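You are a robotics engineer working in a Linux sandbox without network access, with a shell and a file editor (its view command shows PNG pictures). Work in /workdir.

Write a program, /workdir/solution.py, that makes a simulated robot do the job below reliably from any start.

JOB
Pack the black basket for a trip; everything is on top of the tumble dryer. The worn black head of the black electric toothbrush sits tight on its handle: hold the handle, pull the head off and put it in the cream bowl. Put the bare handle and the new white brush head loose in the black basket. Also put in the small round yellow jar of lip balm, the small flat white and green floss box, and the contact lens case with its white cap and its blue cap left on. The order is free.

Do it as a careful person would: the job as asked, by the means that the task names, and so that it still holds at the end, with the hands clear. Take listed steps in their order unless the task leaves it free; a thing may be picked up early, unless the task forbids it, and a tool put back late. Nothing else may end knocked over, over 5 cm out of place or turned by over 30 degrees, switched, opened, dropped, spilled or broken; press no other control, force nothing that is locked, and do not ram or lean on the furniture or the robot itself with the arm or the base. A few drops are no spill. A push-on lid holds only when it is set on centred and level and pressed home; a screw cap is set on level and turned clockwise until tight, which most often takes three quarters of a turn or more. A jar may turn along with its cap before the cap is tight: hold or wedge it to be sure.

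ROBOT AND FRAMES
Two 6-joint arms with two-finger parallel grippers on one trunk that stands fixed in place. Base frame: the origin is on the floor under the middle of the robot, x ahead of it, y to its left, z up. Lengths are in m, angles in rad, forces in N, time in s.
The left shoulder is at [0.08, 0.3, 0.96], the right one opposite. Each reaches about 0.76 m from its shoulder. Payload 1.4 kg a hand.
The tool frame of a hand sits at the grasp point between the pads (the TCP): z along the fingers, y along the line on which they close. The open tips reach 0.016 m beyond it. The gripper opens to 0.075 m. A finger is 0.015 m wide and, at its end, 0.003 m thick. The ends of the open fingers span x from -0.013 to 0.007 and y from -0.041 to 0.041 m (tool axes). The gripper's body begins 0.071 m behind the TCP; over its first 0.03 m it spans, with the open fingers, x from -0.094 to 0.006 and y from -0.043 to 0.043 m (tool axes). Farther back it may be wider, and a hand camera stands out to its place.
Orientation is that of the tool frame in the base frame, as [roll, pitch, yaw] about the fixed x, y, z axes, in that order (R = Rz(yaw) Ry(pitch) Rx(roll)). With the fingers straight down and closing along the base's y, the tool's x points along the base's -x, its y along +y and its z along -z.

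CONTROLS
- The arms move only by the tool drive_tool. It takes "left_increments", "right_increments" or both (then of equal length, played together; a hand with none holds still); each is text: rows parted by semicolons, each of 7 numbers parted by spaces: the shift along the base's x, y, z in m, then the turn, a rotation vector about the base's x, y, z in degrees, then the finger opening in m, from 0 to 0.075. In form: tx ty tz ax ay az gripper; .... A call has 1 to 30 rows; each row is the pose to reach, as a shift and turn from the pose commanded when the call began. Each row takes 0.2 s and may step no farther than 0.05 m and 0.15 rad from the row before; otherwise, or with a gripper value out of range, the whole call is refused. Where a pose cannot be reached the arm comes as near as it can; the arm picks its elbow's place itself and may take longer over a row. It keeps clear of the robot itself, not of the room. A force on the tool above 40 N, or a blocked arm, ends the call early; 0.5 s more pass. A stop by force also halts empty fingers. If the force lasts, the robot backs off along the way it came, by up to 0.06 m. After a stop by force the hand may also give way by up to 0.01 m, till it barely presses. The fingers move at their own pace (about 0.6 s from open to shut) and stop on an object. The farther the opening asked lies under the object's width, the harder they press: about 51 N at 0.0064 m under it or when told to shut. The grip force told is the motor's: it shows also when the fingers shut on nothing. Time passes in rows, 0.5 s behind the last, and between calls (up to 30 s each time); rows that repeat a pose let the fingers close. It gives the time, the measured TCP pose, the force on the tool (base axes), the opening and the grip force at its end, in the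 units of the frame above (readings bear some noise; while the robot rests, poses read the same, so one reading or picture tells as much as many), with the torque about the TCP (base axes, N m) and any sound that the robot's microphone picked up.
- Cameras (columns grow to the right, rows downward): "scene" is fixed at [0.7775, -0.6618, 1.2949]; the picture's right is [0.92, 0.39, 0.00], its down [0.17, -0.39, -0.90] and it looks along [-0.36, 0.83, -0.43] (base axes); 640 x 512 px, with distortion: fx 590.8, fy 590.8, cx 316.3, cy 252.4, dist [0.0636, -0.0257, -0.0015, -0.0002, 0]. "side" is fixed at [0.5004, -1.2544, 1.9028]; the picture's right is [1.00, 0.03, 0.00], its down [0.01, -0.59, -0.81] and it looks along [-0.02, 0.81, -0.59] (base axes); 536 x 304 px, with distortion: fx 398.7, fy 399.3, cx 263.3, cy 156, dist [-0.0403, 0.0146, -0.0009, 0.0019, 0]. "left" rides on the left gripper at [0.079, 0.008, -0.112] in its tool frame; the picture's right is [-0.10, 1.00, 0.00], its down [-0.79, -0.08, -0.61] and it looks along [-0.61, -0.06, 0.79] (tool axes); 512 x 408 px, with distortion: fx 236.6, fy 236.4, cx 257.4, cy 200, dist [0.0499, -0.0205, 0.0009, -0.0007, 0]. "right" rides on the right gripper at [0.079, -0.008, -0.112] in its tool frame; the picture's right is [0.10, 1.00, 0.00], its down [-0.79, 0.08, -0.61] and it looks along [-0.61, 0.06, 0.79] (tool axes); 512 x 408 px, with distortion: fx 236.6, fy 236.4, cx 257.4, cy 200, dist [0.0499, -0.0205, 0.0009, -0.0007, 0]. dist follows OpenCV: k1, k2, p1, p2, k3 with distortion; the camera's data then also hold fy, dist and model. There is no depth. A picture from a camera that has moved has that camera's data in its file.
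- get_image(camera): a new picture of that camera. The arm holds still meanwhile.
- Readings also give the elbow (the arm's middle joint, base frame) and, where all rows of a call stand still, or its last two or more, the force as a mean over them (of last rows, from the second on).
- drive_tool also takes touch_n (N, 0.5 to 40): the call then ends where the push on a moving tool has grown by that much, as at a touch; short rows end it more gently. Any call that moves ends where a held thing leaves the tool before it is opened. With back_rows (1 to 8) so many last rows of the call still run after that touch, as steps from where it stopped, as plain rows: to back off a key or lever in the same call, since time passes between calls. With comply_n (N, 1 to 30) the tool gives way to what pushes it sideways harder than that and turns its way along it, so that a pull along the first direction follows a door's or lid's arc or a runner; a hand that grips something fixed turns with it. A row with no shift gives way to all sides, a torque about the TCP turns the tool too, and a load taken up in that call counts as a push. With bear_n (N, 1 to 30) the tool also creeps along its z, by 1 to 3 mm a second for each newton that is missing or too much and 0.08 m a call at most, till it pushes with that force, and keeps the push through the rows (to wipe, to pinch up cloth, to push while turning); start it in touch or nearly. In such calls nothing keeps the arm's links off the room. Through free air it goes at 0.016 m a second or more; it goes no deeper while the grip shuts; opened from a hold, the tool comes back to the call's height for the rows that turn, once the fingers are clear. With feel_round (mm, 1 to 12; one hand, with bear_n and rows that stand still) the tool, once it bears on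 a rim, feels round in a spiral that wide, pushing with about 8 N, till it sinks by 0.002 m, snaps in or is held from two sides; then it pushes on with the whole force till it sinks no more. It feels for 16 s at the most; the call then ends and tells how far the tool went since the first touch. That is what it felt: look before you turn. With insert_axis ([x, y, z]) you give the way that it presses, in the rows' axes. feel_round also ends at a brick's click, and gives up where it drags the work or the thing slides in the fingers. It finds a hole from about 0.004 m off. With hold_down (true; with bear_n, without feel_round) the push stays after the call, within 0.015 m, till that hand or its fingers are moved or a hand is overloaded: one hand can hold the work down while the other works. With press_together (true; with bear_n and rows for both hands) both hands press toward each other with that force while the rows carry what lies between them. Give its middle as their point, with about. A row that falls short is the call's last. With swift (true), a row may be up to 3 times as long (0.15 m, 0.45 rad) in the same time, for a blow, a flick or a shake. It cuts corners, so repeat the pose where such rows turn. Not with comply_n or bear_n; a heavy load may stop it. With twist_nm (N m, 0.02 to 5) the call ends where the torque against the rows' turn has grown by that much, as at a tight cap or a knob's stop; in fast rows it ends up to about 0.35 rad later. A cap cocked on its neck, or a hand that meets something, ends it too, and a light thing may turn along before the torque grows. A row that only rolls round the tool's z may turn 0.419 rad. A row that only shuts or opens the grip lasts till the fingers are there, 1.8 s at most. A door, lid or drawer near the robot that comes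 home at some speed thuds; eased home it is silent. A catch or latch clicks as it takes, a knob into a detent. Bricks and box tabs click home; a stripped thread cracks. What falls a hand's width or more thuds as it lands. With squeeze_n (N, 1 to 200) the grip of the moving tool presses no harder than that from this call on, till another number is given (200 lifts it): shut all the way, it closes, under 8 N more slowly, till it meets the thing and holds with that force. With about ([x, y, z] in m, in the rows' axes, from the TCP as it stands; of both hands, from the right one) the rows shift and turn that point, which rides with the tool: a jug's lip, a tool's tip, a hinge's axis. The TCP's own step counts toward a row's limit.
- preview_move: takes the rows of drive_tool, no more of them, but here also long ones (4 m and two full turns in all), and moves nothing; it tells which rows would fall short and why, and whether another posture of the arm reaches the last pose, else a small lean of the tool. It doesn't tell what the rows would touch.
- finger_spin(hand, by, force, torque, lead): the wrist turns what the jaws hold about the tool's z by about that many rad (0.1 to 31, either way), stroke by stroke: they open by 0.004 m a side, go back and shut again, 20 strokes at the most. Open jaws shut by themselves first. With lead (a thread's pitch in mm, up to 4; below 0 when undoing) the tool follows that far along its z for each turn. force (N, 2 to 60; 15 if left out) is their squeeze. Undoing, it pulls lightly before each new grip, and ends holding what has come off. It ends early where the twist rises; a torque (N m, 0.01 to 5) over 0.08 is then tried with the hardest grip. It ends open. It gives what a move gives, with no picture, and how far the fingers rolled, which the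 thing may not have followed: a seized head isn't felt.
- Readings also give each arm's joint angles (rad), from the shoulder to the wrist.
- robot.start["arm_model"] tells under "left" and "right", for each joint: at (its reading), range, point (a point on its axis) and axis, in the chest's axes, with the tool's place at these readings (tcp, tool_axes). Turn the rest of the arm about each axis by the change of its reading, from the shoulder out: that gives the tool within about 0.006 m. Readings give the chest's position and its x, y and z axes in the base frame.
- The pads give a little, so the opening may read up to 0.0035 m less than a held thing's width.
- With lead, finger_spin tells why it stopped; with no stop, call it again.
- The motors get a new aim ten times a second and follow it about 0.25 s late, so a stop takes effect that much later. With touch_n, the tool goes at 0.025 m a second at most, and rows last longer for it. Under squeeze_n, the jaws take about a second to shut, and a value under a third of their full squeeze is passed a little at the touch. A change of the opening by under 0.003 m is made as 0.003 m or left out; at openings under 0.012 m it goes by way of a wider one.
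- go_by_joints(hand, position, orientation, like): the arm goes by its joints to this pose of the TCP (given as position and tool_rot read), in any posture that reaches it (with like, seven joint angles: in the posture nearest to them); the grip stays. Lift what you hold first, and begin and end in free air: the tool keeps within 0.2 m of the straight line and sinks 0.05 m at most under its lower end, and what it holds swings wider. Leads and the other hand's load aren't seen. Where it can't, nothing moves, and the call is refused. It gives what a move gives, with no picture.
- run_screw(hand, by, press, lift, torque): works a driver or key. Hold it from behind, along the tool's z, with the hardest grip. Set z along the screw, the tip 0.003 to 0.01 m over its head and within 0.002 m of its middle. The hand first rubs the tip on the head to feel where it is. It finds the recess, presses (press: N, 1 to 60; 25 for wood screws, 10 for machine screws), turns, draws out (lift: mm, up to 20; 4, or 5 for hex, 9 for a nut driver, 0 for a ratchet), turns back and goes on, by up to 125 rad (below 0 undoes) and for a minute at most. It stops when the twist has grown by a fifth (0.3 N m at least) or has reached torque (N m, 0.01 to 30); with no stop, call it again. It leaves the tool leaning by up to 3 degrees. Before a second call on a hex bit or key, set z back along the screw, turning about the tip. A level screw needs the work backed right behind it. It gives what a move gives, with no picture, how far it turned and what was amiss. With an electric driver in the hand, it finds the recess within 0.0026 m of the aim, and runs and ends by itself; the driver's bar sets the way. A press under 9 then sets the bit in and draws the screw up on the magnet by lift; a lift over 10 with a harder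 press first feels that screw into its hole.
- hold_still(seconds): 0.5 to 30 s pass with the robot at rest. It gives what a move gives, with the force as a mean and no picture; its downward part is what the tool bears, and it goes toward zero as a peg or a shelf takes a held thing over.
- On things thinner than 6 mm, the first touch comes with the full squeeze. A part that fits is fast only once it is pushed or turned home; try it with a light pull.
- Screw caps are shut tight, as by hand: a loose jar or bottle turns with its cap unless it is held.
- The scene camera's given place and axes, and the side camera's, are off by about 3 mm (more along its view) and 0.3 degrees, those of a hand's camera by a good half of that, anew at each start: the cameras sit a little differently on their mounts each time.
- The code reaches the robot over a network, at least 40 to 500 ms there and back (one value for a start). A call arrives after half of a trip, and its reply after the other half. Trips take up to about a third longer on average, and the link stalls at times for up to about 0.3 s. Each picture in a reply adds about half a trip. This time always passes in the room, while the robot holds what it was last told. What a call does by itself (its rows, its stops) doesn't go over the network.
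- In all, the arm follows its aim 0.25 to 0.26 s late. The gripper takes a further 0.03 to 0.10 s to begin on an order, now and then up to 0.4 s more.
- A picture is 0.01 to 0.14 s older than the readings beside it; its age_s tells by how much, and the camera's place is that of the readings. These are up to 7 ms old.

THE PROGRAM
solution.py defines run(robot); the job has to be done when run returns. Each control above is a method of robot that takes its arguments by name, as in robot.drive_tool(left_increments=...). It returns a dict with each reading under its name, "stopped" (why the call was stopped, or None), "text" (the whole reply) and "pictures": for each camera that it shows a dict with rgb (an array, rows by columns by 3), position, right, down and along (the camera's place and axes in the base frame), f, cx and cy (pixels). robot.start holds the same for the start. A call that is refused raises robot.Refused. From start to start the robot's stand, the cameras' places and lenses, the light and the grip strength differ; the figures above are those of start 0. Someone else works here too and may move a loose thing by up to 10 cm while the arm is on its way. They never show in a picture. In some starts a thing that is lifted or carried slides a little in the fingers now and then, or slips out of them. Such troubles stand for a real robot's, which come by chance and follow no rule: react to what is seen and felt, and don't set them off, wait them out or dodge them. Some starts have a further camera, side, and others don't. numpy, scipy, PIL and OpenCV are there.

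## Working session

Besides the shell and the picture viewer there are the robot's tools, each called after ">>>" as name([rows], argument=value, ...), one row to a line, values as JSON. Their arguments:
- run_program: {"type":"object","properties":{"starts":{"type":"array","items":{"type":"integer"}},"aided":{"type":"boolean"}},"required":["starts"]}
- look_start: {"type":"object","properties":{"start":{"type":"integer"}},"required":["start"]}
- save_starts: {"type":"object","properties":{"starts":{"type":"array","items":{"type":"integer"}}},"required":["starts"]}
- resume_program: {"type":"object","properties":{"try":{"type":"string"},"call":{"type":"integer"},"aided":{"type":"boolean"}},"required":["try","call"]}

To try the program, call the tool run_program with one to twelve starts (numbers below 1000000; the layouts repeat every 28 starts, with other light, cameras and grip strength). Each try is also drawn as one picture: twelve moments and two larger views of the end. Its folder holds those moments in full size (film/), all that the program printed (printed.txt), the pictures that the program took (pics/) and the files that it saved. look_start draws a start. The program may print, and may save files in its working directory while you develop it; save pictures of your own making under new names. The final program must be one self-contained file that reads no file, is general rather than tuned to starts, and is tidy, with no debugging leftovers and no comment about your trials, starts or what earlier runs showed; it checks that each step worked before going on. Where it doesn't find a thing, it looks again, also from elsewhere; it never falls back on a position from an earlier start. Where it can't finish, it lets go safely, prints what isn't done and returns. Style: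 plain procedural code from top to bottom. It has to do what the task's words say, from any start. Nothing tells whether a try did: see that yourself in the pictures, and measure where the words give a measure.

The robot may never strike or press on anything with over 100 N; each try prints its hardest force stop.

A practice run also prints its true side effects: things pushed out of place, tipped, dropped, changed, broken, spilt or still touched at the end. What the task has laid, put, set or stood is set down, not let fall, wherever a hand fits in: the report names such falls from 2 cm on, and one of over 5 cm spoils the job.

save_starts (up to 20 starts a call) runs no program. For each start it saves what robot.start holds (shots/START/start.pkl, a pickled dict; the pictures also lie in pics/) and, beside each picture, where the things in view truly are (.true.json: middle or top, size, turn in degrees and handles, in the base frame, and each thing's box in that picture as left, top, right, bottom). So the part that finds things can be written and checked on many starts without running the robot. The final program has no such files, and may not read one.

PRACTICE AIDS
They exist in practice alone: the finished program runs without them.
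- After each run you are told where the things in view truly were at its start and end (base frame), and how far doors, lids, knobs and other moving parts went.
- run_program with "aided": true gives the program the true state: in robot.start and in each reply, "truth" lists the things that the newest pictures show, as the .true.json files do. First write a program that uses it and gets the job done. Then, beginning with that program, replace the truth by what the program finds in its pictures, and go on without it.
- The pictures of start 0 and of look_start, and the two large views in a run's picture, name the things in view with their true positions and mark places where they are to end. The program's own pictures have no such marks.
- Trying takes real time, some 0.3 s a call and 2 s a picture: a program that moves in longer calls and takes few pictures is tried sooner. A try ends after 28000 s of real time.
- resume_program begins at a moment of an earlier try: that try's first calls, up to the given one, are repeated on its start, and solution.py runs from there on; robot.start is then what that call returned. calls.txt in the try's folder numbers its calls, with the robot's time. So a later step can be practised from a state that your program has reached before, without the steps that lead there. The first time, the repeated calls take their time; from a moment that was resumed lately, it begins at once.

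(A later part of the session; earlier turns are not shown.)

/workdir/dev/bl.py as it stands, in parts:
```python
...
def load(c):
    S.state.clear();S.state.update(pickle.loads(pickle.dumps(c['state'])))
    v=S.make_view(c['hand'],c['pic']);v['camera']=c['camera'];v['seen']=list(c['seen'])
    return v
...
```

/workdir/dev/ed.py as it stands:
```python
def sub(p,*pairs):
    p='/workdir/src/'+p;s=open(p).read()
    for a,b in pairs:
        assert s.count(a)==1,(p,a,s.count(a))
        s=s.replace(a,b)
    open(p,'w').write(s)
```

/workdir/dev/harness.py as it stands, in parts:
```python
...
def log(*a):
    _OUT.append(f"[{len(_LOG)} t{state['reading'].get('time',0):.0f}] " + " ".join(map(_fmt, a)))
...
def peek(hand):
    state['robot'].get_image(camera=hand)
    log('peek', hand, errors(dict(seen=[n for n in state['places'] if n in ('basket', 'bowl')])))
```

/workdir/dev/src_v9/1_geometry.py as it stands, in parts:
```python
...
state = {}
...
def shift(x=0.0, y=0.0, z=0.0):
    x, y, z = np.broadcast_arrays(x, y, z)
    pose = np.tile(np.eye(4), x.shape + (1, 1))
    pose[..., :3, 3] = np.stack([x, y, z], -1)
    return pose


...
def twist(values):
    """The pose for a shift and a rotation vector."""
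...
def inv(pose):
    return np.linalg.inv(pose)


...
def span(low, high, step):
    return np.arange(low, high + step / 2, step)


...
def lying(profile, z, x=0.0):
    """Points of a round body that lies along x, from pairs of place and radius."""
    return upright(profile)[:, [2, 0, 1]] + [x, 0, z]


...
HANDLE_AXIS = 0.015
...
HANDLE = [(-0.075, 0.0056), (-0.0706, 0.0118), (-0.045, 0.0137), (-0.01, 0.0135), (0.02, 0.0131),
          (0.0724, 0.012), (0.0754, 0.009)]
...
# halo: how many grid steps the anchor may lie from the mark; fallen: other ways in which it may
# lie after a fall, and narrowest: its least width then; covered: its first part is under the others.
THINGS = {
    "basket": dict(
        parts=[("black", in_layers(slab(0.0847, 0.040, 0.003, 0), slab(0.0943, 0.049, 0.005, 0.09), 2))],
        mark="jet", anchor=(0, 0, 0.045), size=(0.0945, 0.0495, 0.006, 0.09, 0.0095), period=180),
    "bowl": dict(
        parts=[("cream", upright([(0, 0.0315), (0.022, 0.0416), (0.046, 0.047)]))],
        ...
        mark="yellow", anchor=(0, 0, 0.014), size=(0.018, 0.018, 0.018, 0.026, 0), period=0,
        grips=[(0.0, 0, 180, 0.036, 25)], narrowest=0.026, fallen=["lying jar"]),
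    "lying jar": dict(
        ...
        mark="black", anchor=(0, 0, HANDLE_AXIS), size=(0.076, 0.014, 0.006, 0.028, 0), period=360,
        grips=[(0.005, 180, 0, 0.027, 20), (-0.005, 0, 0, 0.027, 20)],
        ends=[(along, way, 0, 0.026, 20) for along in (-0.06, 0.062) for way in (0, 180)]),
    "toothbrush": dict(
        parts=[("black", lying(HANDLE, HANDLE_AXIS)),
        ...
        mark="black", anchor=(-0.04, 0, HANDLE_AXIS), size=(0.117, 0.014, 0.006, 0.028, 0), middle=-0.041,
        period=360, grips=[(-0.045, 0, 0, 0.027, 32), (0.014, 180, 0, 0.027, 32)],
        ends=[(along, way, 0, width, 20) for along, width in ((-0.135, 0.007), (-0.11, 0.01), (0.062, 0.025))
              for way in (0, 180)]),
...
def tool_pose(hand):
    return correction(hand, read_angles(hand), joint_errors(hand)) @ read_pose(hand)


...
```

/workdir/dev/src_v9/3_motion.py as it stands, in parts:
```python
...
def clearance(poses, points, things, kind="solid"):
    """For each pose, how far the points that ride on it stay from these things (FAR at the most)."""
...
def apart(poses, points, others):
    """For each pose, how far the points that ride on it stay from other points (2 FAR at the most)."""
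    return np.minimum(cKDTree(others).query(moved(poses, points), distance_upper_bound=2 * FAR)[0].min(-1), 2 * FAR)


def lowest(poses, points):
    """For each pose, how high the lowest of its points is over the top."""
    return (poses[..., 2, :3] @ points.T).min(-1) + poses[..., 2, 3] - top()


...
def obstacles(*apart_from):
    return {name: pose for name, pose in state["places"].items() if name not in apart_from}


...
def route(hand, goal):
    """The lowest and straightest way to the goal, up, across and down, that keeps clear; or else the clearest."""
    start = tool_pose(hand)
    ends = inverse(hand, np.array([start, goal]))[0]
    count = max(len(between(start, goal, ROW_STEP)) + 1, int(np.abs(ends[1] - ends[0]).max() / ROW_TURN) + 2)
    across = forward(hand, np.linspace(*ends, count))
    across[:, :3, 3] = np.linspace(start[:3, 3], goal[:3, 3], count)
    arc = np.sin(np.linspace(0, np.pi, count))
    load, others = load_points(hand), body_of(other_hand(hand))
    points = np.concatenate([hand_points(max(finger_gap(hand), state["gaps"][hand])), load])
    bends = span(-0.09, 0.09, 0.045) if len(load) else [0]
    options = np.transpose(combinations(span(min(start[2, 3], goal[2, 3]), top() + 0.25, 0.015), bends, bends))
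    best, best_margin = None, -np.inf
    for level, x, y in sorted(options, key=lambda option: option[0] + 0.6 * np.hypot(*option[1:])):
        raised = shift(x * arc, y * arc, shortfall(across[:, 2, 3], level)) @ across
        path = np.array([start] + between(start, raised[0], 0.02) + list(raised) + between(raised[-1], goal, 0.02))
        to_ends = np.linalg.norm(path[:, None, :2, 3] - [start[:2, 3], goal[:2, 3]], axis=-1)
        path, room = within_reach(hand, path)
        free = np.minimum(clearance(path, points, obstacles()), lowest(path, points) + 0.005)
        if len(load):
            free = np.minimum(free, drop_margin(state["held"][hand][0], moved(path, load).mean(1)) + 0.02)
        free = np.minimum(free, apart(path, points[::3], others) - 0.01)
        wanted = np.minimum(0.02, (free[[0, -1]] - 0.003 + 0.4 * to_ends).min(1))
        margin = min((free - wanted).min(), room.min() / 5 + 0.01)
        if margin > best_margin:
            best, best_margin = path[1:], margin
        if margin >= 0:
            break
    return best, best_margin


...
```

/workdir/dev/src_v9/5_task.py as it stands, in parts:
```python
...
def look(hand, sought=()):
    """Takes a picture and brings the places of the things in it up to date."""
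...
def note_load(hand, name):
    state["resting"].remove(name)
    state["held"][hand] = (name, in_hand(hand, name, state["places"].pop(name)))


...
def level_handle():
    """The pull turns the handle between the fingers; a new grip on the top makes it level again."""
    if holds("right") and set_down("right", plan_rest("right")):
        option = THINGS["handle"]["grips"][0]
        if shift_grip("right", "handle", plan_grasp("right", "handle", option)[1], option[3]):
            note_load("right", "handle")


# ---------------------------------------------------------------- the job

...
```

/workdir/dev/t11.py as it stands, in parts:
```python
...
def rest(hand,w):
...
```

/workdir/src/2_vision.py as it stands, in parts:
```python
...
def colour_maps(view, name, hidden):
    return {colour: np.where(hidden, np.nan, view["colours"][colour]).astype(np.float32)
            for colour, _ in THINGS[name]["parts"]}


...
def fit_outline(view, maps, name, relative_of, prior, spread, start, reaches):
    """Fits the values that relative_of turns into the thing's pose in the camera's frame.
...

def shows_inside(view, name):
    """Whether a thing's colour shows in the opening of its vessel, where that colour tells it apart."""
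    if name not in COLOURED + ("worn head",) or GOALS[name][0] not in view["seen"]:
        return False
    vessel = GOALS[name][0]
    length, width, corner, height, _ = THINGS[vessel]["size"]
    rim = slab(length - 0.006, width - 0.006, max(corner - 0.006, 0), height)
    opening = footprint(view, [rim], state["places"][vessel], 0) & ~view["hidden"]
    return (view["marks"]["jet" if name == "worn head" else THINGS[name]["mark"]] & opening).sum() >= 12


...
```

```bash
cd /workdir/dev; cp final_v9.py ../solution.py; cp src_v9/2_vision.py ../src/2_vision.py; python - <<'E'
from ed import sub
sub('1_geometry.py',
('''# lie after a fall, and narrowest: its least width then; covered: its first part is under the others.
''','''# lie after a fall, and narrowest: its least width then; covered: its first part is under the others;
# sag: how far the soft joints let the hand sink when it carries the thing.
'''),
('''grips=[(0.0, 0, 180, 0.036, 25)], narrowest=0.026, fallen=["lying jar"]),''','''grips=[(0.0, 0, 180, 0.036, 25)], narrowest=0.026, fallen=["lying jar"], sag=0.01),'''),
('''        grips=[(0.005, 180, 0, 0.027, 20), (-0.005, 0, 0, 0.027, 20)],
        ends=[(along, way, 0, 0.026, 20) for along in (-0.06, 0.062) for way in (0, 180)]),
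''','''        grips=[(0.005, 180, 0, 0.027, 20), (-0.005, 0, 0, 0.027, 20)], sag=0.018,
        ends=[(along, way, 0, 0.026, 20) for along in (-0.06, 0.062) for way in (0, 180)]),
    "handle end on": dict(parts=[("black", lying(HANDLE[:-2] + [(0.075, 0.013)], HANDLE_AXIS))]),
'''),
('''        period=360, grips=[(-0.045, 0, 0, 0.027, 32), (0.014, 180, 0, 0.027, 32)],
''','''        period=360, grips=[(-0.045, 0, 0, 0.027, 32), (0.014, 180, 0, 0.027, 32)], sag=0.006,
'''))
sub('2_vision.py',('''def shows_inside(view, name):''','''def sight_handle(view):
    """Corrects how far along itself the handle sits in the fingers, by the size of its butt in the picture."""
    hand = view["name"]
    pose = state["held"][hand][1]
    maps = colour_maps(view, "handle end on", view["hidden"])
    to_camera = inv(view["camera"]) @ tool_pose(hand)
    spread = np.diag([0.015, 0.001, 0.002, 0.002, 0.001, 0.12, 0.03]) ** 2
    best_score = 0.62
    for slide in span(-0.03, 0.03, 0.01):
        values, _, [quality], [visible] = fit_outline(
            view, maps, "handle end on", lambda values: to_camera @ twist(values[1:]) @ pose @ shift(values[0]),
            np.zeros(7), spread, np.r_[slide, np.zeros(6)], (24, 16, 12, 8, 5, 3, 3))
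        score = quality - 2 * abs(values[0])
        log("slide", slide, values[0], quality, visible)  #D
        if visible > 0.5 and abs(values[0]) < 0.035 and score > best_score:
            state["held"][hand], best_score = ("handle", pose @ shift(values[0])), score


def shows_inside(view, name):'''))
sub('3_motion.py',
('''    """The lowest and straightest way to the goal, up, across and down, that keeps clear; or else the clearest."""
    start = tool_pose(hand)
''','''    """The lowest and straightest way to the goal, up, across and down, that keeps clear; or else the clearest.

    The way is aimed higher by as much as the hand will sink under its load.
    """
    lift = shift(0, 0, THINGS[state["held"][hand][0]].get("sag", 0.003) if hand in state["held"] else 0)
    start, goal = lift @ tool_pose(hand), lift @ goal
'''),
('''        free = np.minimum(clearance(path, points, obstacles()), lowest(path, points) + 0.005)
''','''        sunk = inv(lift) @ path
        free = np.minimum(clearance(sunk, points, obstacles()), lowest(sunk, points) + 0.005)
'''),
('''        free = np.minimum(free, apart(path, points[::3], others) - 0.01)
''','''        free = np.minimum(free, apart(sunk, points[::3], others) - 0.01)
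'''))
sub('5_task.py',
('''    """The pull turns the handle between the fingers; a new grip on the top makes it level again."""''',
'''    """The pull turns and shifts the handle in the fingers; a new grip on the top levels it, a look tells the rest."""'''),
('''            note_load("right", "handle")
''','''            note_load("right", "handle")
            sight_handle(look("right"))
            peek("right")  #D
'''))
E
grep -n "for name in THINGS\|THINGS.items\|THINGS.values" ../src/*.py; awk 'length>120 && !/#D$/' ../src/*.py; cd ..; python dev/build.py; cat dev/ev.sh
```

```text
1758 lines
#!/bin/bash
grep -E "STOP|LOST|Error|NOVESSEL|STILL|placed False|click|thud|SHORT|DROP" /workdir/runs/$1*/log.txt | cut -c15-190 | sed 's/\/log.txt//; s/_start/s/'
```

>>> run_program(starts=[100,102,62,49,70,73], aided=true)

```text
start 100: the program ran to its end; ended at 313 s after 221 calls; force stops 0; side effects: none; picture: runs/037_start100/film.png
truly, at the start (base frame, m): electric toothbrush middle [0.506, 0.22, 0.866], turned -90.0 degrees; black brush basket top [0.48, 0.08, 0.853], turned 0.0 degrees; lip balm jar middle [0.54, -0.03, 0.863], turned -90.0 degrees; sealed floss box middle [0.47, 0.32, 0.858], turned -90.0 degrees; contact lens case middle [0.45, -0.04, 0.856], turned 0.0 degrees; new brush head middle [0.519, -0.131, 0.856], turned 0.0 degrees; worn brush head middle [0.389, 0.22, 0.865], turned -90.0 degrees; tumble dryer water tank middle [0.378, 0.308, 0.768], slid to 0.0 (shut 0.0, open 0.2); lather bowl middle [0.6, 0.32, 0.873], turned -90.0 degrees; tumble dryer program dial middle [0.296, 0.125, 0.776], turned to 0.0 degrees (shut 0.0, open 315.0); black brush basket middle [0.48, 0.08, 0.895], turned 0.0 degrees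; washing machine start button middle [0.324, 0.495, 0.76], slid to -0.0 (shut 0.0, open 0.002); white lens case cap middle [0.434, -0.04, 0.86], turned 0.0 degrees; blue lens case cap middle [0.466, -0.04, 0.86], turned 0.0 degrees; blue hand towel middle [0.581, 0.585, 0.858], its own corners [[0.428, 0.484, 0.855], [0.728, 0.484, 0.854], [0.729, 0.492, 0.863], [0.431, 0.493, 0.864]], 58% lying open; tooth mug middle [0.7, -0.1, 0.898], turned -90.0 degrees
truly, at the end (base frame, m): electric toothbrush middle [0.484, 0.076, 0.884], turned 80.0 degrees; black brush basket top [0.48, 0.08, 0.853], turned 0.0 degrees; lip balm jar middle [0.535, 0.098, 0.867], turned -74.0 degrees; sealed floss box middle [0.446, 0.077, 0.862], turned -178.0 degrees; new brush head middle [0.443, 0.111, 0.86], turned 14.0 degrees; tumble dryer water tank middle [0.378, 0.308, 0.768], slid to 0.0 (shut 0.0, open 0.2); lather bowl middle [0.6, 0.32, 0.873], turned -90.0 degrees; worn brush head middle [0.608, 0.331, 0.882], turned -159.0 degrees; tumble dryer program dial middle [0.296, 0.125, 0.776], turned to 0.0 degrees (shut 0.0, open 315.0); tumble dryer start button middle [0.304, -0.135, 0.76], slid to -0.0 (shut 0.0, open 0.002); blue lens case cap middle [0.498, 0.102, 0.864], turned 83.0 degrees; black brush basket middle [0.48, 0.08, 0.895], turned 0.0 degrees; white lens case cap middle [0.494, 0.07, 0.864], turned 83.0 degrees; blue hand towel middle [0.581, 0.585, 0.858], its own corners [[0.428, 0.484, 0.855], [0.728, 0.484, 0.854], [0.729, 0.492, 0.863], [0.431, 0.493, 0.864]], 58% lying open
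truly, parts that move: tumble dryer water tank slides from 0 (shut) to 200 (open) mm: 0 at the start, 0 to 0 on the way, 0 at the end; tumble dryer program dial turns from 0 (shut) to 315 (open) degrees: 0 at the start, 0 to 0 on the way, 0 at the end; washing machine start button slides from 0 (shut) to 2 (open) mm: -0 at the start, -0 to -0 on the way, -0 at the end; tumble dryer power button slides from 0 (shut) to 2 (open) mm: -0 at the start, -0 to -0 on the way, -0 at the end; toothbrush power button slides from 0 (shut) to 3 (open) mm: -0 at the start, -0 to -0 on the way, -0 at the end; tumble dryer door turns from 0 (shut) to 130 (open) degrees: 0 at the start, 0 to 0 on the way, 0 at the end; washing machine program dial turns from 0 (shut) to 315 (open) degrees: 0 at the start, 0 to 0 on the way, 0 at the end; tumble dryer start button slides from 0 (shut) to 2 (open) mm: -0 at the start, -0 to -0 on the way, -0 at the end

start 102: the program ran to its end; ended at 369 s after 226 calls; force stops 0; side effects: none; picture: runs/037_start102/film.png
truly, at the start (base frame, m): electric toothbrush middle [0.556, 0.12, 0.866], turned -90.0 degrees; black brush basket top [0.53, -0.02, 0.853], turned 0.0 degrees; lip balm jar middle [0.59, -0.13, 0.863], turned -90.0 degrees; sealed floss box middle [0.52, 0.22, 0.858], turned -90.0 degrees; contact lens case middle [0.5, -0.14, 0.856], turned 0.0 degrees; new brush head middle [0.569, -0.231, 0.856], turned 0.0 degrees; tumble dryer start button middle [0.354, -0.235, 0.76], slid to -0.0 (shut 0.0, open 0.002); tumble dryer water tank middle [0.428, 0.208, 0.768], slid to 0.0 (shut 0.0, open 0.2); washing machine start button middle [0.374, 0.395, 0.76], slid to -0.0 (shut 0.0, open 0.002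); worn brush head middle [0.439, 0.12, 0.865], turned -90.0 degrees; white lens case cap middle [0.484, -0.14, 0.86], turned 0.0 degrees; blue lens case cap middle [0.516, -0.14, 0.86], turned 0.0 degrees; tumble dryer power button middle [0.354, -0.13, 0.76], slid to -0.0 (shut 0.0, open 0.002); washing machine power button middle [0.374, 0.5, 0.76], slid to -0.0 (shut 0.0, open 0.002); lather bowl middle [0.65, 0.22, 0.873], turned -90.0 degrees; blue hand towel middle [0.631, 0.485, 0.858], its own corners [[0.478, 0.384, 0.855], [0.778, 0.384, 0.854], [0.779, 0.392, 0.863], [0.481, 0.393, 0.864]], 58% lying open
truly, at the end (base frame, m): electric toothbrush middle [0.539, -0.047, 0.884], turned -90.0 degrees; black brush basket top [0.529, -0.02, 0.853], turned 0.0 degrees; lip balm jar middle [0.576, -0.006, 0.867], turned -66.0 degrees; sealed floss box middle [0.501, -0.025, 0.862], turned -177.0 degrees; new brush head middle [0.498, -0.015, 0.876], turned -101.0 degrees; tumble dryer start button middle [0.354, -0.235, 0.76], slid to -0.0 (shut 0.0, open 0.002); tumble dryer water tank middle [0.428, 0.208, 0.768], slid to 0.0 (shut 0.0, open 0.2); tumble dryer power button middle [0.354, -0.13, 0.76], slid to -0.0 (shut 0.0, open 0.002); blue hand towel middle [0.631, 0.485, 0.858], its own corners [[0.478, 0.384, 0.855], [0.778, 0.384, 0.854], [0.779, 0.392, 0.863], [0.481, 0.393, 0.864]], 58% lying open; lather bowl middle [0.65, 0.22, 0.873], turned -90.0 degrees; worn brush head middle [0.647, 0.2, 0.882], turned -49.0 degrees; black brush basket middle [0.529, -0.02, 0.895], turned 0.0 degrees
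truly, parts that move: tumble dryer start button slides from 0 (shut) to 2 (open) mm: -0 at the start, -0 to -0 on the way, -0 at the end; tumble dryer water tank slides from 0 (shut) to 200 (open) mm: 0 at the start, 0 to 0 on the way, 0 at the end; washing machine start button slides from 0 (shut) to 2 (open) mm: -0 at the start, -0 to -0 on the way, -0 at the end; tumble dryer power button slides from 0 (shut) to 2 (open) mm: -0 at the start, -0 to -0 on the way, -0 at the end; washing machine power button slides from 0 (shut) to 2 (open) mm: -0 at the start, -0 to -0 on the way, -0 at the end; tumble dryer program dial turns from 0 (shut) to 315 (open) degrees: 0 at the start, 0 to 0 on the way, 0 at the end; toothbrush power button slides from 0 (shut) to 3 (open) mm: 0.7 at the start, -0 to 0.7 on the way, -0 at the end; tumble dryer door turns from 0 (shut) to 130 (open) degrees: 0 at the start, 0 to 0 on the way, 0 at the end

start 62: the program ran to its end; ended at 425 s after 234 calls; force stops 0; side effects: none; picture: runs/037_start62/film.png
truly, at the start (base frame, m): electric toothbrush middle [0.556, 0.12, 0.866], turned -90.0 degrees; black brush basket top [0.53, -0.02, 0.853], turned 0.0 degrees; lip balm jar middle [0.59, -0.13, 0.863], turned -90.0 degrees; sealed floss box middle [0.52, 0.22, 0.858], turned -90.0 degrees; contact lens case middle [0.5, -0.14, 0.856], turned 0.0 degrees; new brush head middle [0.569, -0.231, 0.856], turned 0.0 degrees; tumble dryer start button middle [0.354, -0.235, 0.76], slid to -0.0 (shut 0.0, open 0.002); tumble dryer water tank middle [0.428, 0.208, 0.768], slid to 0.0 (shut 0.0, open 0.2); washing machine start button middle [0.374, 0.395, 0.76], slid to -0.0 (shut 0.0, open 0.002);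 white lens case cap middle [0.484, -0.14, 0.86], turned 0.0 degrees; worn brush head middle [0.439, 0.12, 0.865], turned -90.0 degrees; blue lens case cap middle [0.516, -0.14, 0.86], turned 0.0 degrees; tumble dryer power button middle [0.354, -0.13, 0.76], slid to -0.0 (shut 0.0, open 0.002); washing machine power button middle [0.374, 0.5, 0.76], slid to -0.0 (shut 0.0, open 0.002); lather bowl middle [0.65, 0.22, 0.873], turned -90.0 degrees; blue hand towel middle [0.631, 0.485, 0.858], its own corners [[0.478, 0.384, 0.855], [0.778, 0.384, 0.854], [0.779, 0.392, 0.863], [0.481, 0.393, 0.864]], 58% lying open
truly, at the end (base frame, m): electric toothbrush middle [0.53, -0.048, 0.888], turned 104.0 degrees; black brush basket top [0.53, -0.02, 0.853], turned 0.0 degrees; lip balm jar middle [0.576, -0.008, 0.867], turned -46.0 degrees; sealed floss box middle [0.512, -0.028, 0.862], turned -172.0 degrees; new brush head middle [0.511, -0.01, 0.881], turned -10.0 degrees; tumble dryer start button middle [0.354, -0.235, 0.76], slid to -0.0 (shut 0.0, open 0.002); tumble dryer power button middle [0.354, -0.13, 0.76], slid to -0.0 (shut 0.0, open 0.002); blue hand towel middle [0.631, 0.485, 0.858], its own corners [[0.478, 0.384, 0.855], [0.778, 0.384, 0.854], [0.779, 0.392, 0.863], [0.481, 0.393, 0.864]], 58% lying open; worn brush head middle [0.642, 0.202, 0.882], turned -38.0 degrees; lather bowl middle [0.65, 0.221, 0.873], turned -90.0 degrees; black brush basket middle [0.53, -0.02, 0.895], turned 0.0 degrees; white lens case cap middle [0.547, -0.027, 0.87], turned 100.0 degrees; blue lens case cap middle [0.542, 0.005, 0.87], turned 100.0 degrees
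truly, parts that move: tumble dryer start button slides from 0 (shut) to 2 (open) mm: -0 at the start, -0 to -0 on the way, -0 at the end; tumble dryer water tank slides from 0 (shut) to 200 (open) mm: 0 at the start, 0 to 0 on the way, 0 at the end; washing machine start button slides from 0 (shut) to 2 (open) mm: -0 at the start, -0 to -0 on the way, -0 at the end; tumble dryer power button slides from 0 (shut) to 2 (open) mm: -0 at the start, -0 to -0 on the way, -0 at the end; washing machine power button slides from 0 (shut) to 2 (open) mm: -0 at the start, -0 to -0 on the way, -0 at the end; tumble dryer program dial turns from 0 (shut) to 315 (open) degrees: 0 at the start, 0 to 0 on the way, 0 at the end; toothbrush power button slides from 0 (shut) to 3 (open) mm: -0 at the start, -0 to -0 on the way, -0 at the end

start 49: the program ran to its end; ended at 416 s after 223 calls; force stops 0; side effects: none; picture: runs/037_start49/film.png
truly, at the start (base frame, m): electric toothbrush middle [0.556, 0.12, 0.866], turned -90.0 degrees; black brush basket top [0.53, -0.02, 0.853], turned 0.0 degrees; lip balm jar middle [0.59, -0.13, 0.863], turned -90.0 degrees; sealed floss box middle [0.52, 0.22, 0.858], turned -90.0 degrees; contact lens case middle [0.5, -0.14, 0.856], turned 0.0 degrees; new brush head middle [0.569, -0.231, 0.856], turned 0.0 degrees; tumble dryer start button middle [0.354, -0.235, 0.76], slid to -0.0 (shut 0.0, open 0.002); tumble dryer water tank middle [0.428, 0.208, 0.768], slid to 0.0 (shut 0.0, open 0.2); washing machine start button middle [0.374, 0.395, 0.76], slid to -0.0 (shut 0.0, open 0.002); white lens case cap middle [0.484, -0.14, 0.86], turned 0.0 degrees; worn brush head middle [0.439, 0.12, 0.865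], turned -90.0 degrees; blue lens case cap middle [0.516, -0.14, 0.86], turned 0.0 degrees; tumble dryer power button middle [0.354, -0.13, 0.76], slid to -0.0 (shut 0.0, open 0.002); washing machine power button middle [0.374, 0.5, 0.76], slid to -0.0 (shut 0.0, open 0.002); lather bowl middle [0.65, 0.22, 0.873], turned -90.0 degrees; blue hand towel middle [0.631, 0.485, 0.858], its own corners [[0.478, 0.384, 0.855], [0.778, 0.384, 0.854], [0.779, 0.392, 0.863], [0.481, 0.393, 0.864]], 58% lying open
truly, at the end (base frame, m): electric toothbrush middle [0.535, -0.033, 0.897], turned 53.0 degrees; black brush basket top [0.53, -0.02, 0.853], turned 0.0 degrees; lip balm jar middle [0.577, -0.018, 0.867], turned -58.0 degrees; sealed floss box middle [0.513, -0.026, 0.862], turned -174.0 degrees; new brush head middle [0.501, -0.014, 0.889], turned 95.0 degrees; tumble dryer start button middle [0.354, -0.235, 0.76], slid to -0.0 (shut 0.0, open 0.002); tumble dryer water tank middle [0.428, 0.208, 0.768], slid to 0.0 (shut 0.0, open 0.2); tumble dryer power button middle [0.354, -0.13, 0.76], slid to -0.0 (shut 0.0, open 0.002); worn brush head middle [0.642, 0.227, 0.881], turned -94.0 degrees; blue hand towel middle [0.631, 0.485, 0.858], its own corners [[0.478, 0.384, 0.855], [0.778, 0.384, 0.854], [0.779, 0.392, 0.863], [0.481, 0.393, 0.864]], 58% lying open; lather bowl middle [0.65, 0.22, 0.873], turned -90.0 degrees; tumble dryer program dial middle [0.346, 0.025, 0.776], turned to 0.0 degrees (shut 0.0, open 315.0); blue lens case cap middle [0.494, -0.012, 0.88], turned 85.0 degrees; black brush basket middle [0.53, -0.02, 0.895], turned 0.0 degrees
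truly, parts that move: tumble dryer start button slides from 0 (shut) to 2 (open) mm: -0 at the start, -0 to -0 on the way, -0 at the end; tumble dryer water tank slides from 0 (shut) to 200 (open) mm: 0 at the start, 0 to 0 on the way, 0 at the end; washing machine start button slides from 0 (shut) to 2 (open) mm: -0 at the start, -0 to -0 on the way, -0 at the end; tumble dryer power button slides from 0 (shut) to 2 (open) mm: -0 at the start, -0 to -0 on the way, -0 at the end; washing machine power button slides from 0 (shut) to 2 (open) mm: -0 at the start, -0 to -0 on the way, -0 at the end; tumble dryer program dial turns from 0 (shut) to 315 (open) degrees: 0 at the start, 0 to 0 on the way, 0 at the end; toothbrush power button slides from 0 (shut) to 3 (open) mm: -0 at the start, -0 to -0 on the way, -0 at the end; tumble dryer door turns from 0 (shut) to 130 (open) degrees: 0 at the start, 0 to 0 on the way, 0 at the end

start 70: the program ran to its end; ended at 350 s after 226 calls; force stops 0; side effects: none; picture: runs/037_start70/film.png
truly, at the start (base frame, m): electric toothbrush middle [0.506, 0.17, 0.866], turned -90.0 degrees; black brush basket top [0.48, 0.03, 0.853], turned 0.0 degrees; lip balm jar middle [0.54, -0.08, 0.863], turned -90.0 degrees; sealed floss box middle [0.47, 0.27, 0.858], turned -90.0 degrees; contact lens case middle [0.45, -0.09, 0.856], turned 0.0 degrees; new brush head middle [0.519, -0.181, 0.856], turned 0.0 degrees; tumble dryer water tank middle [0.378, 0.258, 0.768], slid to 0.0 (shut 0.0, open 0.2); worn brush head middle [0.389, 0.17, 0.865], turned -90.0 degrees; washing machine start button middle [0.324, 0.445, 0.76], slid to -0.0 (shut 0.0, open 0.002); lather bowl middle [0.6, 0.27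, 0.873], turned -90.0 degrees; white lens case cap middle [0.434, -0.09, 0.86], turned 0.0 degrees; blue lens case cap middle [0.466, -0.09, 0.86], turned 0.0 degrees; tumble dryer program dial middle [0.296, 0.075, 0.776], turned to 0.0 degrees (shut 0.0, open 315.0); black brush basket middle [0.48, 0.03, 0.895], turned 0.0 degrees; blue hand towel middle [0.581, 0.535, 0.858], its own corners [[0.428, 0.434, 0.855], [0.728, 0.434, 0.854], [0.729, 0.442, 0.863], [0.431, 0.443, 0.864]], 58% lying open; tooth mug middle [0.7, -0.15, 0.898], turned -90.0 degrees
truly, at the end (base frame, m): electric toothbrush middle [0.49, 0.017, 0.885], turned 75.0 degrees; black brush basket top [0.48, 0.03, 0.853], turned 0.0 degrees; lip balm jar middle [0.525, 0.048, 0.867], turned -84.0 degrees; sealed floss box middle [0.443, 0.021, 0.862], turned -178.0 degrees; new brush head middle [0.457, 0.034, 0.876], turned 90.0 degrees; tumble dryer water tank middle [0.378, 0.258, 0.768], slid to 0.0 (shut 0.0, open 0.2); tumble dryer start button middle [0.304, -0.185, 0.76], slid to -0.0 (shut 0.0, open 0.002); worn brush head middle [0.604, 0.275, 0.881], turned 173.0 degrees; lather bowl middle [0.6, 0.27, 0.873], turned -90.0 degrees; blue hand towel middle [0.581, 0.535, 0.858], its own corners [[0.428, 0.434, 0.855], [0.728, 0.434, 0.854], [0.729, 0.442, 0.863], [0.431, 0.443, 0.864]], 58% lying open; tumble dryer program dial middle [0.296, 0.075, 0.776], turned to 0.0 degrees (shut 0.0, open 315.0); blue lens case cap middle [0.487, 0.046, 0.865], turned 88.0 degrees; tumble dryer power button middle [0.304, -0.08, 0.76], slid to -0.0 (shut 0.0, open 0.002); black brush basket middle [0.48, 0.03, 0.895], turned 0.0 degrees; white lens case cap middle [0.486, 0.014, 0.865],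 turned 88.0 degrees; washing machine program dial middle [0.316, 0.705, 0.776], turned to 0.0 degrees (shut 0.0, open 315.0)
truly, parts that move: tumble dryer water tank slides from 0 (shut) to 200 (open) mm: 0 at the start, 0 to 0 on the way, 0 at the end; washing machine start button slides from 0 (shut) to 2 (open) mm: -0 at the start, -0 to -0 on the way, -0 at the end; tumble dryer program dial turns from 0 (shut) to 315 (open) degrees: 0 at the start, 0 to 0 on the way, 0 at the end; washing machine program dial turns from 0 (shut) to 315 (open) degrees: 0 at the start, 0 to 0 on the way, 0 at the end; toothbrush power button slides from 0 (shut) to 3 (open) mm: -0 at the start, -0 to -0 on the way, -0 at the end; tumble dryer door turns from 0 (shut) to 130 (open) degrees: 0 at the start, 0 to 0 on the way, 0 at the end; tumble dryer start button slides from 0 (shut) to 2 (open) mm: -0 at the start, -0 to -0 on the way, -0 at the end; tumble dryer power button slides from 0 (shut) to 2 (open) mm: -0 at the start, -0 to -0 on the way, -0 at the end

start 73: the program ran to its end; ended at 416 s after 253 calls; force stops 0; side effects: none; picture: runs/037_start73/film.png
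truly, at the start (base frame, m): electric toothbrush middle [0.506, 0.17, 0.866], turned -90.0 degrees; black brush basket top [0.48, 0.03, 0.853], turned 0.0 degrees; lip balm jar middle [0.54, -0.08, 0.863], turned -90.0 degrees; sealed floss box middle [0.47, 0.27, 0.858], turned -90.0 degrees; contact lens case middle [0.45, -0.09, 0.856], turned 0.0 degrees; new brush head middle [0.519, -0.181, 0.856], turned 0.0 degrees; tumble dryer water tank middle [0.378, 0.258, 0.768], slid to 0.0 (shut 0.0, open 0.2); worn brush head middle [0.389, 0.17, 0.865], turned -90.0 degrees; tumble dryer start button middle [0.304, -0.185, 0.76], slid to -0.0 (shut 0.0, open 0.002); lather bowl middle [0.6, 0.27, 0.873], turned -90.0 degrees; washing machine start button middle [0.324, 0.445, 0.76], slid to -0.0 (shut 0.0, open 0.002); white lens case cap middle [0.434, -0.09, 0.86], turned 0.0 degrees; blue lens case cap middle [0.466, -0.09, 0.86], turned 0.0 degrees; tumble dryer program dial middle [0.296, 0.075, 0.776], turned to 0.0 degrees (shut 0.0, open 315.0); black brush basket middle [0.48, 0.03, 0.895], turned 0.0 degrees; blue hand towel middle [0.581, 0.535, 0.858], its own corners [[0.428, 0.434, 0.855], [0.728, 0.434, 0.854], [0.729, 0.442, 0.863], [0.431, 0.443, 0.864]], 58% lying open
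truly, at the end (base frame, m): electric toothbrush middle [0.491, 0.027, 0.884], turned -101.0 degrees; black brush basket top [0.481, 0.029, 0.853], turned 0.0 degrees; lip balm jar middle [0.532, 0.049, 0.867], turned -63.0 degrees; sealed floss box middle [0.446, 0.024, 0.862], turned -179.0 degrees; new brush head middle [0.456, 0.057, 0.869], turned -2.0 degrees; tumble dryer water tank middle [0.378, 0.258, 0.768], slid to 0.0 (shut 0.0, open 0.2); worn brush head middle [0.602, 0.284, 0.884], turned 6.0 degrees; tumble dryer start button middle [0.304, -0.185, 0.76], slid to -0.0 (shut 0.0, open 0.002); lather bowl middle [0.599, 0.27, 0.873], turned -89.0 degrees; blue hand towel middle [0.581, 0.535, 0.858], its own corners [[0.428, 0.434, 0.855], [0.728, 0.434, 0.854], [0.729, 0.442, 0.863], [0.431, 0.443, 0.864]], 58% lying open; tumble dryer program dial middle [0.296, 0.075, 0.776], turned to 0.0 degrees (shut 0.0, open 315.0); blue lens case cap middle [0.498, 0.052, 0.864], turned 89.0 degrees; tumble dryer power button middle [0.304, -0.08, 0.76], slid to -0.0 (shut 0.0, open 0.002); black brush basket middle [0.481, 0.029, 0.895], turned 0.0 degrees; white lens case cap middle [0.498, 0.02, 0.864], turned 89.0 degrees; washing machine program dial middle [0.316, 0.705, 0.776], turned to 0.0 degrees (shut 0.0, open 315.0)
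truly, parts that move: tumble dryer water tank slides from 0 (shut) to 200 (open) mm: 0 at the start, 0 to 0 on the way, 0 at the end; tumble dryer start button slides from 0 (shut) to 2 (open) mm: -0 at the start, -0 to -0 on the way, -0 at the end; washing machine start button slides from 0 (shut) to 2 (open) mm: -0 at the start, -0 to -0 on the way, -0 at the end; tumble dryer program dial turns from 0 (shut) to 315 (open) degrees: 0 at the start, 0 to 0 on the way, 0 at the end; tumble dryer power button slides from 0 (shut) to 2 (open) mm: -0 at the start, -0 to -0 on the way, -0 at the end; washing machine program dial turns from 0 (shut) to 315 (open) degrees: 0 at the start, 0 to 0 on the way, 0 at the end; toothbrush power button slides from 0 (shut) to 3 (open) mm: -0 at the start, -0 to -0 on the way, -0 at the end; washing machine power button slides from 0 (shut) to 2 (open) mm: -0 at the start, -0 to -0 on the way, -0 at the end
```

```bash
cd /workdir && ls && ls dev runs | head -100 && wc -l src/*.py && dev/ev.sh 037 | head -80
```

```text
dev
pics
runs
shots
solution.py
src
start0
dev:
D.pkl
D2.pkl
_all.py
bl.py
bowlcrop.py
build.py
calls.py
data.py
drops.py
drops2.py
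drops3.py
drops4.py
ed.py
ev.sh
expA.py
ext_held.py
fin.py
fin2.py
final_v9.py
fit.py
fitall.py
geo.py
harness.py
held.pkl
kin.py
lib.py
m0.png
m18.png
m27.png
m9.png
mont.py
only_brush.py
pics.py
pp.py
sag.py
shape.py
shape2.py
src_air_version
src_table_version
src_v4
src_v5
src_v6
src_v7
src_v8
src_v9
t1.py
t10.py
t11.py
t12.py
t13.py
t14.py
t15.py
t16.py
t17.py
t18.py
t19.py
t2.py
t20.py
t21.py
t22.py
t23.py
t24.py
t25.py
t26.py
t27.py
t28.py
t29.py
t3.py
t30.py
t31.py
t4.py
t5.py
t6.py
t7.py
t8.py
t9.py
tab.py
th.py
th2.py
th3.py
th4.py
tr.py
v.png
v1.png
v1.py
v2.png
v2.py

runs:
003_start0
003_start2
004_start1
004_start3
004_start5
004_start6
005_start1
006_start1
007_start1
008_start0
  342 src/1_geometry.py
  385 src/2_vision.py
  289 src/3_motion.py
  244 src/4_plans.py
  441 src/5_task.py
 1701 total
037s62:[106 t195] placed False <-0.025,0.014,0.052|1,24,10> miss [-0.0078,-0.0012,-0.0206] [-8.2, -5.2, 2.4] 0.0235
037s73:[196 t317] STOP row 5 (right hand): the held thing left the tool; the commanded 
037s73:[196 t317] HEARD heard: click, click
037s73:[197 t323] LOST handle <0.456,0.201,0.963|43,47,16>
037s73:[210 t345] STOP row 5 (left hand): the held thing left the tool; the commanded p
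037s73:[211 t349] LOST handle <0.381,0.265,0.950|43,18,2>
```

```bash
cd /workdir && grep -h "slide\|held handl" runs/037_*/log.txt | head -60
```

```text
[162 t240] look left  |bowl -1,-0 ||held worn  -3,-3,1 y97 t22/118 foot0.914 ||held handl 0,4,3 y103 t5/105 foot0.849
[168 t245] peek left  |baske 1,-2,-0 |bowl -1,-0 ||held worn  -3,-2,1 y94 t21/117 foot0.868 ||held handl 0,4,3 y103 t5/105 foot0.849
[175 t251] peek left  |baske 1,-2,-0 |bowl -1,-0 ||held handl -0,4,2 y103 t5/105 foot0.849
[182 t263] peek right  |baske 1,-2,-0 |bowl -1,-0 ||held handl 0,2,3 y117 t3/96 foot0.849
[190 t269] look right  |bowl 13,8 ||held handl -2,0,6 y-0 t0/90 foot0.847
[190 t269] slide -0.0300 -0.0432 0.5667 0.4839
[190 t269] slide -0.0200 -0.0075 0.5507 0.7041
[190 t269] slide -0.0100 0.0012 0.9277 0.7411
[190 t269] slide 0.0000 0.0012 0.9398 0.7411
[190 t269] slide 0.0100 0.0012 0.9277 0.7411
[190 t269] slide 0.0200 0.0158 0.3478 0.7986
[190 t269] slide 0.0300 0.0152 0.3478 0.7986
[191 t269] peek right  |baske 1,-2,-0 |bowl 13,8 ||held handl -2,-1,6 y-0 t0/90 foot0.847
[193 t276] look right  |baske 2,-2,-1 |mug 6,-11 |bowl 6,-5 ||held handl -2,-3,3 y178 t18/90 foot0.959
[200 t282] peek right  |baske 2,-2,-1 |bowl 6,-5 ||held handl -4,-2,2 y168 t16/91 foot0.873
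[165 t276] look left  |baske -8,1,0 |bowl -12,10 ||held worn  -6,10,3 y-16 t36/74 foot0.919 ||held handl -7,1,2 y55 t8/100 foot0.848
[167 t282] look left  |bowl -6,12 ||held worn  -10,15,1 y-149 t37/75 foot0.906 ||held handl -6,2,2 y55 t9/100 foot0.848
[173 t288] peek left  |baske -8,1,0 |bowl -6,12 ||held worn  -11,11,-1 y-128 t33/70 foot0.874 ||held handl -6,2,2 y55 t9/100 foot0.848
[180 t296] peek left  |baske -8,1,0 |bowl -6,12 ||held handl -6,2,2 y55 t9/100 foot0.848
[187 t309] peek right  |baske -8,1,0 |bowl -6,12 ||held handl -6,2,4 y-0 t1/90 foot0.848
[195 t317] look right  ||held handl -6,3,6 y1 t0/90 foot0.846
[195 t317] slide -0.0300 -0.0341 0.4857 0.5224
[195 t317] slide -0.0200 -0.0346 0.4571 0.5303
[195 t317] slide -0.0100 -0.0025 0.5584 0.7333
[195 t317] slide 0.0000 -0.0026 0.5455 0.7333
[195 t317] slide 0.0100 0.0052 0.6739 0.7603
[195 t317] slide 0.0200 0.0052 0.6630 0.7603
[195 t317] slide 0.0300 0.0052 0.6630 0.7603
[196 t317] peek right  |baske -8,1,0 |bowl -6,12 ||held handl -10,-1,6 y1 t0/90 foot0.846
[198 t325] look right  |baske -8,1,0 |mug 6,-9 |bowl -5,0 ||held handl -11,1,3 y-30 t10/81 foot0.956
[205 t333] peek right  |baske -8,1,0 |bowl -5,0 ||held handl -13,3,4 y3 t2/91 foot0.877
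[164 t315] look left  |baske 5,6,1 |bowl -3,16 ||held worn  0,15,2 y-12 t39/78 foot0.927 ||held handl 7,7,-2 y82 t10/104 foot0.849
[170 t323] peek left  |bowl -3,16 |baske 5,6,1 ||held worn  -1,17,0 y-22 t37/74 foot0.874 ||held handl 7,7,-2 y82 t10/104 foot0.849
[177 t332] peek left  |bowl -3,16 |baske 5,6,1 ||held handl 8,7,-3 y82 t10/104 foot0.849
[184 t347] peek right  |bowl -3,16 |baske 5,6,1 ||held handl 10,11,3 y56 t2/92 foot0.849
[192 t356] look right  |bowl 25,18 ||held handl 7,10,4 y1 t0/90 foot0.846
[192 t356] slide -0.0300 -0.0392 0.5000 0.5231
[192 t356] slide -0.0200 -0.0003 0.5823 0.7315
[192 t356] slide -0.0100 -0.0003 0.5570 0.7315
[192 t356] slide 0.0000 0.0075 0.8947 0.7661
[192 t356] slide 0.0100 0.0075 0.8947 0.7661
[192 t356] slide 0.0200 0.0075 0.8947 0.7661
[192 t356] slide 0.0300 0.0037 0.3592 0.7803
[193 t356] peek right  |bowl 25,18 |baske 5,6,1 ||held handl 2,5,4 y1 t0/90 foot0.846
[195 t364] look right  |baske 6,5,1 |mug 22,2 |bowl 6,11 ||held handl 5,6,0 y-19 t10/87 foot0.962
[202 t373] peek right  |bowl 6,11 |baske 6,5,1 ||held handl 5,8,2 y14 t6/94 foot0.875
[166 t309] look left  |bowl 4,14 ||held worn  3,11,-2 y-168 t40/80 foot0.916 ||held handl 10,4,6 y82 t7/98 foot0.85
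[173 t317] peek left  |baske 11,4,1 |bowl 3,13 ||held worn  2,10,-5 y-157 t35/76 foot0.879 ||held handl 10,5,6 y83 t7/98 foot0.85
[180 t326] peek left  |baske 11,4,1 |bowl 4,13 ||held handl 10,4,6 y83 t7/98 foot0.85
[187 t340] peek right  |baske 11,4,1 |bowl 4,13 ||held handl 12,8,13 y-6 t3/90 foot0.85
[206 t376] look left  |baske 11,5,1 |mug 30,-3 |bowl 8,3 ||held handl 8,7,1 y-13 t18/76 foot0.967
[213 t386] peek left  |baske 11,5,1 |bowl 8,3 ||held handl 8,9,2 y-12 t19/76 foot0.861
[163 t259] look left  |baske -4,-1,-0 |bowl -4,6 ||held worn  -1,8,-1 y57 t22/115 foot0.915 ||held handl -4,0,5 y81 t8/102 foot0.849
[166 t269] look left  |bowl -2,5 ||held worn  -6,4,-1 y85 t18/112 foot0.905 ||held handl -3,1,4 y81 t8/102 foot0.849
[173 t276] peek left  |baske -4,-1,-0 |bowl -2,5 ||held worn  -7,8,-2 y74 t15/110 foot0.874 ||held handl -3,0,4 y81 t8/102 foot0.849
[180 t282] peek left  |baske -4,-1,-0 |bowl -2,5 ||held handl -3,1,4 y81 t8/102 foot0.849
[187 t295] peek right  |baske -4,-1,-0 |bowl -2,5 ||held handl -6,1,6 y35 t2/91 foot0.849
[195 t302] look right  ||held handl -4,-4,8 y1 t0/90 foot0.845
[195 t302] slide -0.0300 -0.0325 0.3784 0.5522
[195 t302] slide -0.0200 -0.0004 0.4935 0.7333
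```

```bash
cd /workdir && sed -n '/^\[17[0-9] /,$p' runs/037_start73/log.txt | cut -c1-230 | head -130
```

```text
[171 t289] placed True <0.005,0.007,0.045|-66,4,22> miss [-0.0009,-0.0001,-0.0006] [-11.3, 1.4, -2.6] 0.0041
[172 t289] peek left  |baske 3,-0,0 |bowl -1,8 ||held worn  -2,12,-1 y-32 t34/69 foot0.871 ||held handl 3,1,8 y95 t7/101 foot0.85
[179 t296] peek left  |baske 3,-0,0 |bowl 0,8 ||held handl 2,0,7 y95 t7/101 foot0.85
[179 t296] travel left 14 margin 0.0029 top 1.02
[180 t300] travel right 14 margin 0.0019 top 0.9385
[184 t308] set down handle (-0.026,0.172,0.000|-139,t0) [-0.0064,-0.0078,-0.0101] 0.0243
[186 t309] peek right  |baske 3,-0,0 |bowl 0,8 ||held handl 1,1,10 y-177 t4/90 foot0.85
[190 t315] down True 0.0059 miss [-0.0011,-0.0016,-0.0046] [2.2, 2.4, 3.8] press 0.0139
[192 t316] peek right  |baske 3,-0,0 |bowl 0,8
[193 t317] gap 0.0269 54.8
[194 t317] look right  ||held handl 3,-1,6 y0 t0/90 foot0.845
[194 t317] slide -0.0300 -0.0429 0.6129 0.5000
[194 t317] slide -0.0200 -0.0024 0.5753 0.7228
[194 t317] slide -0.0100 -0.0025 0.5833 0.7129
[194 t317] slide 0.0000 0.0092 0.6923 0.7647
[194 t317] slide 0.0100 0.0092 0.6923 0.7647
[194 t317] slide 0.0200 0.0096 0.6630 0.7667
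[194 t317] slide 0.0300 0.0096 0.6522 0.7667
[195 t317] peek right  |baske 3,-0,0 |bowl 0,8 ||held handl -4,-7,6 y0 t0/90 foot0.845
[195 t317] plan handle right [0.003,-0.0096,0.0201] [-37.,37.,-11.,23.] 0.0088
[195 t317] travel right 18 margin 0.0014 top 1.014
[196 t317] STOP row 5 (right hand): the held thing left the tool; the commanded 
[196 t317] HEARD heard: click, click
[197 t323] LOST handle <0.456,0.201,0.963|43,47,16>
[197 t323] travel right 27 margin 0.0009 top 1.02
[199 t330] travel left 9 margin 0.0100 top 1.017
[201 t332] look left  |baske 3,-1,0 |handl -3,-2,180
[201 t332] pick handle -0.0082 -inf
[201 t332] grasp handle left <0.383,0.259,0.865|43,19,0>
[201 t332] travel left 12 margin 0.0100 top 0.9904
[203 t337] look left  |handl -3,4,-180
[206 t341] down True 0.0013 miss [0.0016,0.0002,-0.0015] [-2.7, -1.6, 6.9] press 0.0063
[208 t342] peek left  |baske 3,-1,0 |bowl 0,8
[209 t345] gap 0.0273 55
[209 t345] plan handle left [-0.0036,0.0057,0.0219] [31.,20.,7.,7.] 0.0182
[209 t345] travel left 20 margin 0.0030 top 1.005
[210 t345] STOP row 5 (left hand): the held thing left the tool; the commanded p
[211 t349] LOST handle <0.381,0.265,0.950|43,18,2>
[211 t349] travel left 11 margin 0.0100 top 0.9931
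[213 t353] look left  |baske 4,-1,0 |bowl -1,8
[213 t353] travel left 7 margin 0.0100 top 1.04
[215 t356] look left  |baske 4,-1,1 |bowl 8,8 |handl 2,2,1
[215 t356] pick handle -0.0082 -inf
[215 t356] grasp handle left <0.384,0.265,0.866|43,19,0>
[215 t356] travel left 12 margin 0.0100 top 1.041
[217 t360] look left  |handl -3,4,2
[220 t365] down True 0.0015 miss [0.0005,0.0011,-0.0016] [0.4, -2.0, 8.0] press 0.0101
[222 t366] peek left  |baske 4,-1,1 |bowl 8,8
[223 t368] gap 0.0269 55.6
[223 t368] plan handle left [0.0055,0.0035,0.0242] [29.,19.,5.,7.] 0.0245
[223 t368] travel left 20 margin 0.0030 top 1.006
[225 t374] look left  |baske 3,1,0 |mug 10,-5 |bowl 1,2 ||held handl -1,3,-2 y-9 t6/84 foot0.97
[231 t382] placed True <-0.002,0.003,0.048|-4,19,5> miss [-0.0004,0.0003,-0.0027] [-1.3, -0.2, 0.8] 0.0043
[232 t382] peek left  |baske 3,1,0 |bowl 1,2 ||held handl -1,6,-3 y1 t4/90 foot0.876
[239 t390] peek left  |baske 3,1,0 |bowl 1,2
[239 t390] travel left 14 margin 0.0052 top 1.04
[241 t394] look left  |baske 4,1,0 |bowl 7,6
[241 t394] travel left 8 margin 0.0100 top 1.041
[243 t397] look left  |baske 3,0,0 |bowl 1,4
[243 t397] travel left 10 margin 0.0100 top 1.011
[245 t400] look left  |baske 3,1,0 |bowl 6,5
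[245 t400] travel left 10 margin 0.0100 top 1.02
[246 t404] travel right 7 margin 0.0100 top 1.04
[248 t406] look right  |baske 4,2,0
[248 t406] travel right 8 margin 0.0100 top 1.042
[250 t409] look right  |baske 4,3,1 |mug 13,8
[250 t409] travel right 10 margin 0.0100 top 1.009
[252 t412] look right  |baske 5,3,0 |mug 19,5
[252 t412] travel right 10 margin 0.0100 top 1.02
[253 t416] packed ['floss', 'lip balm', 'lens case', 'new head', 'worn head', 'handle']
cpu 36
```

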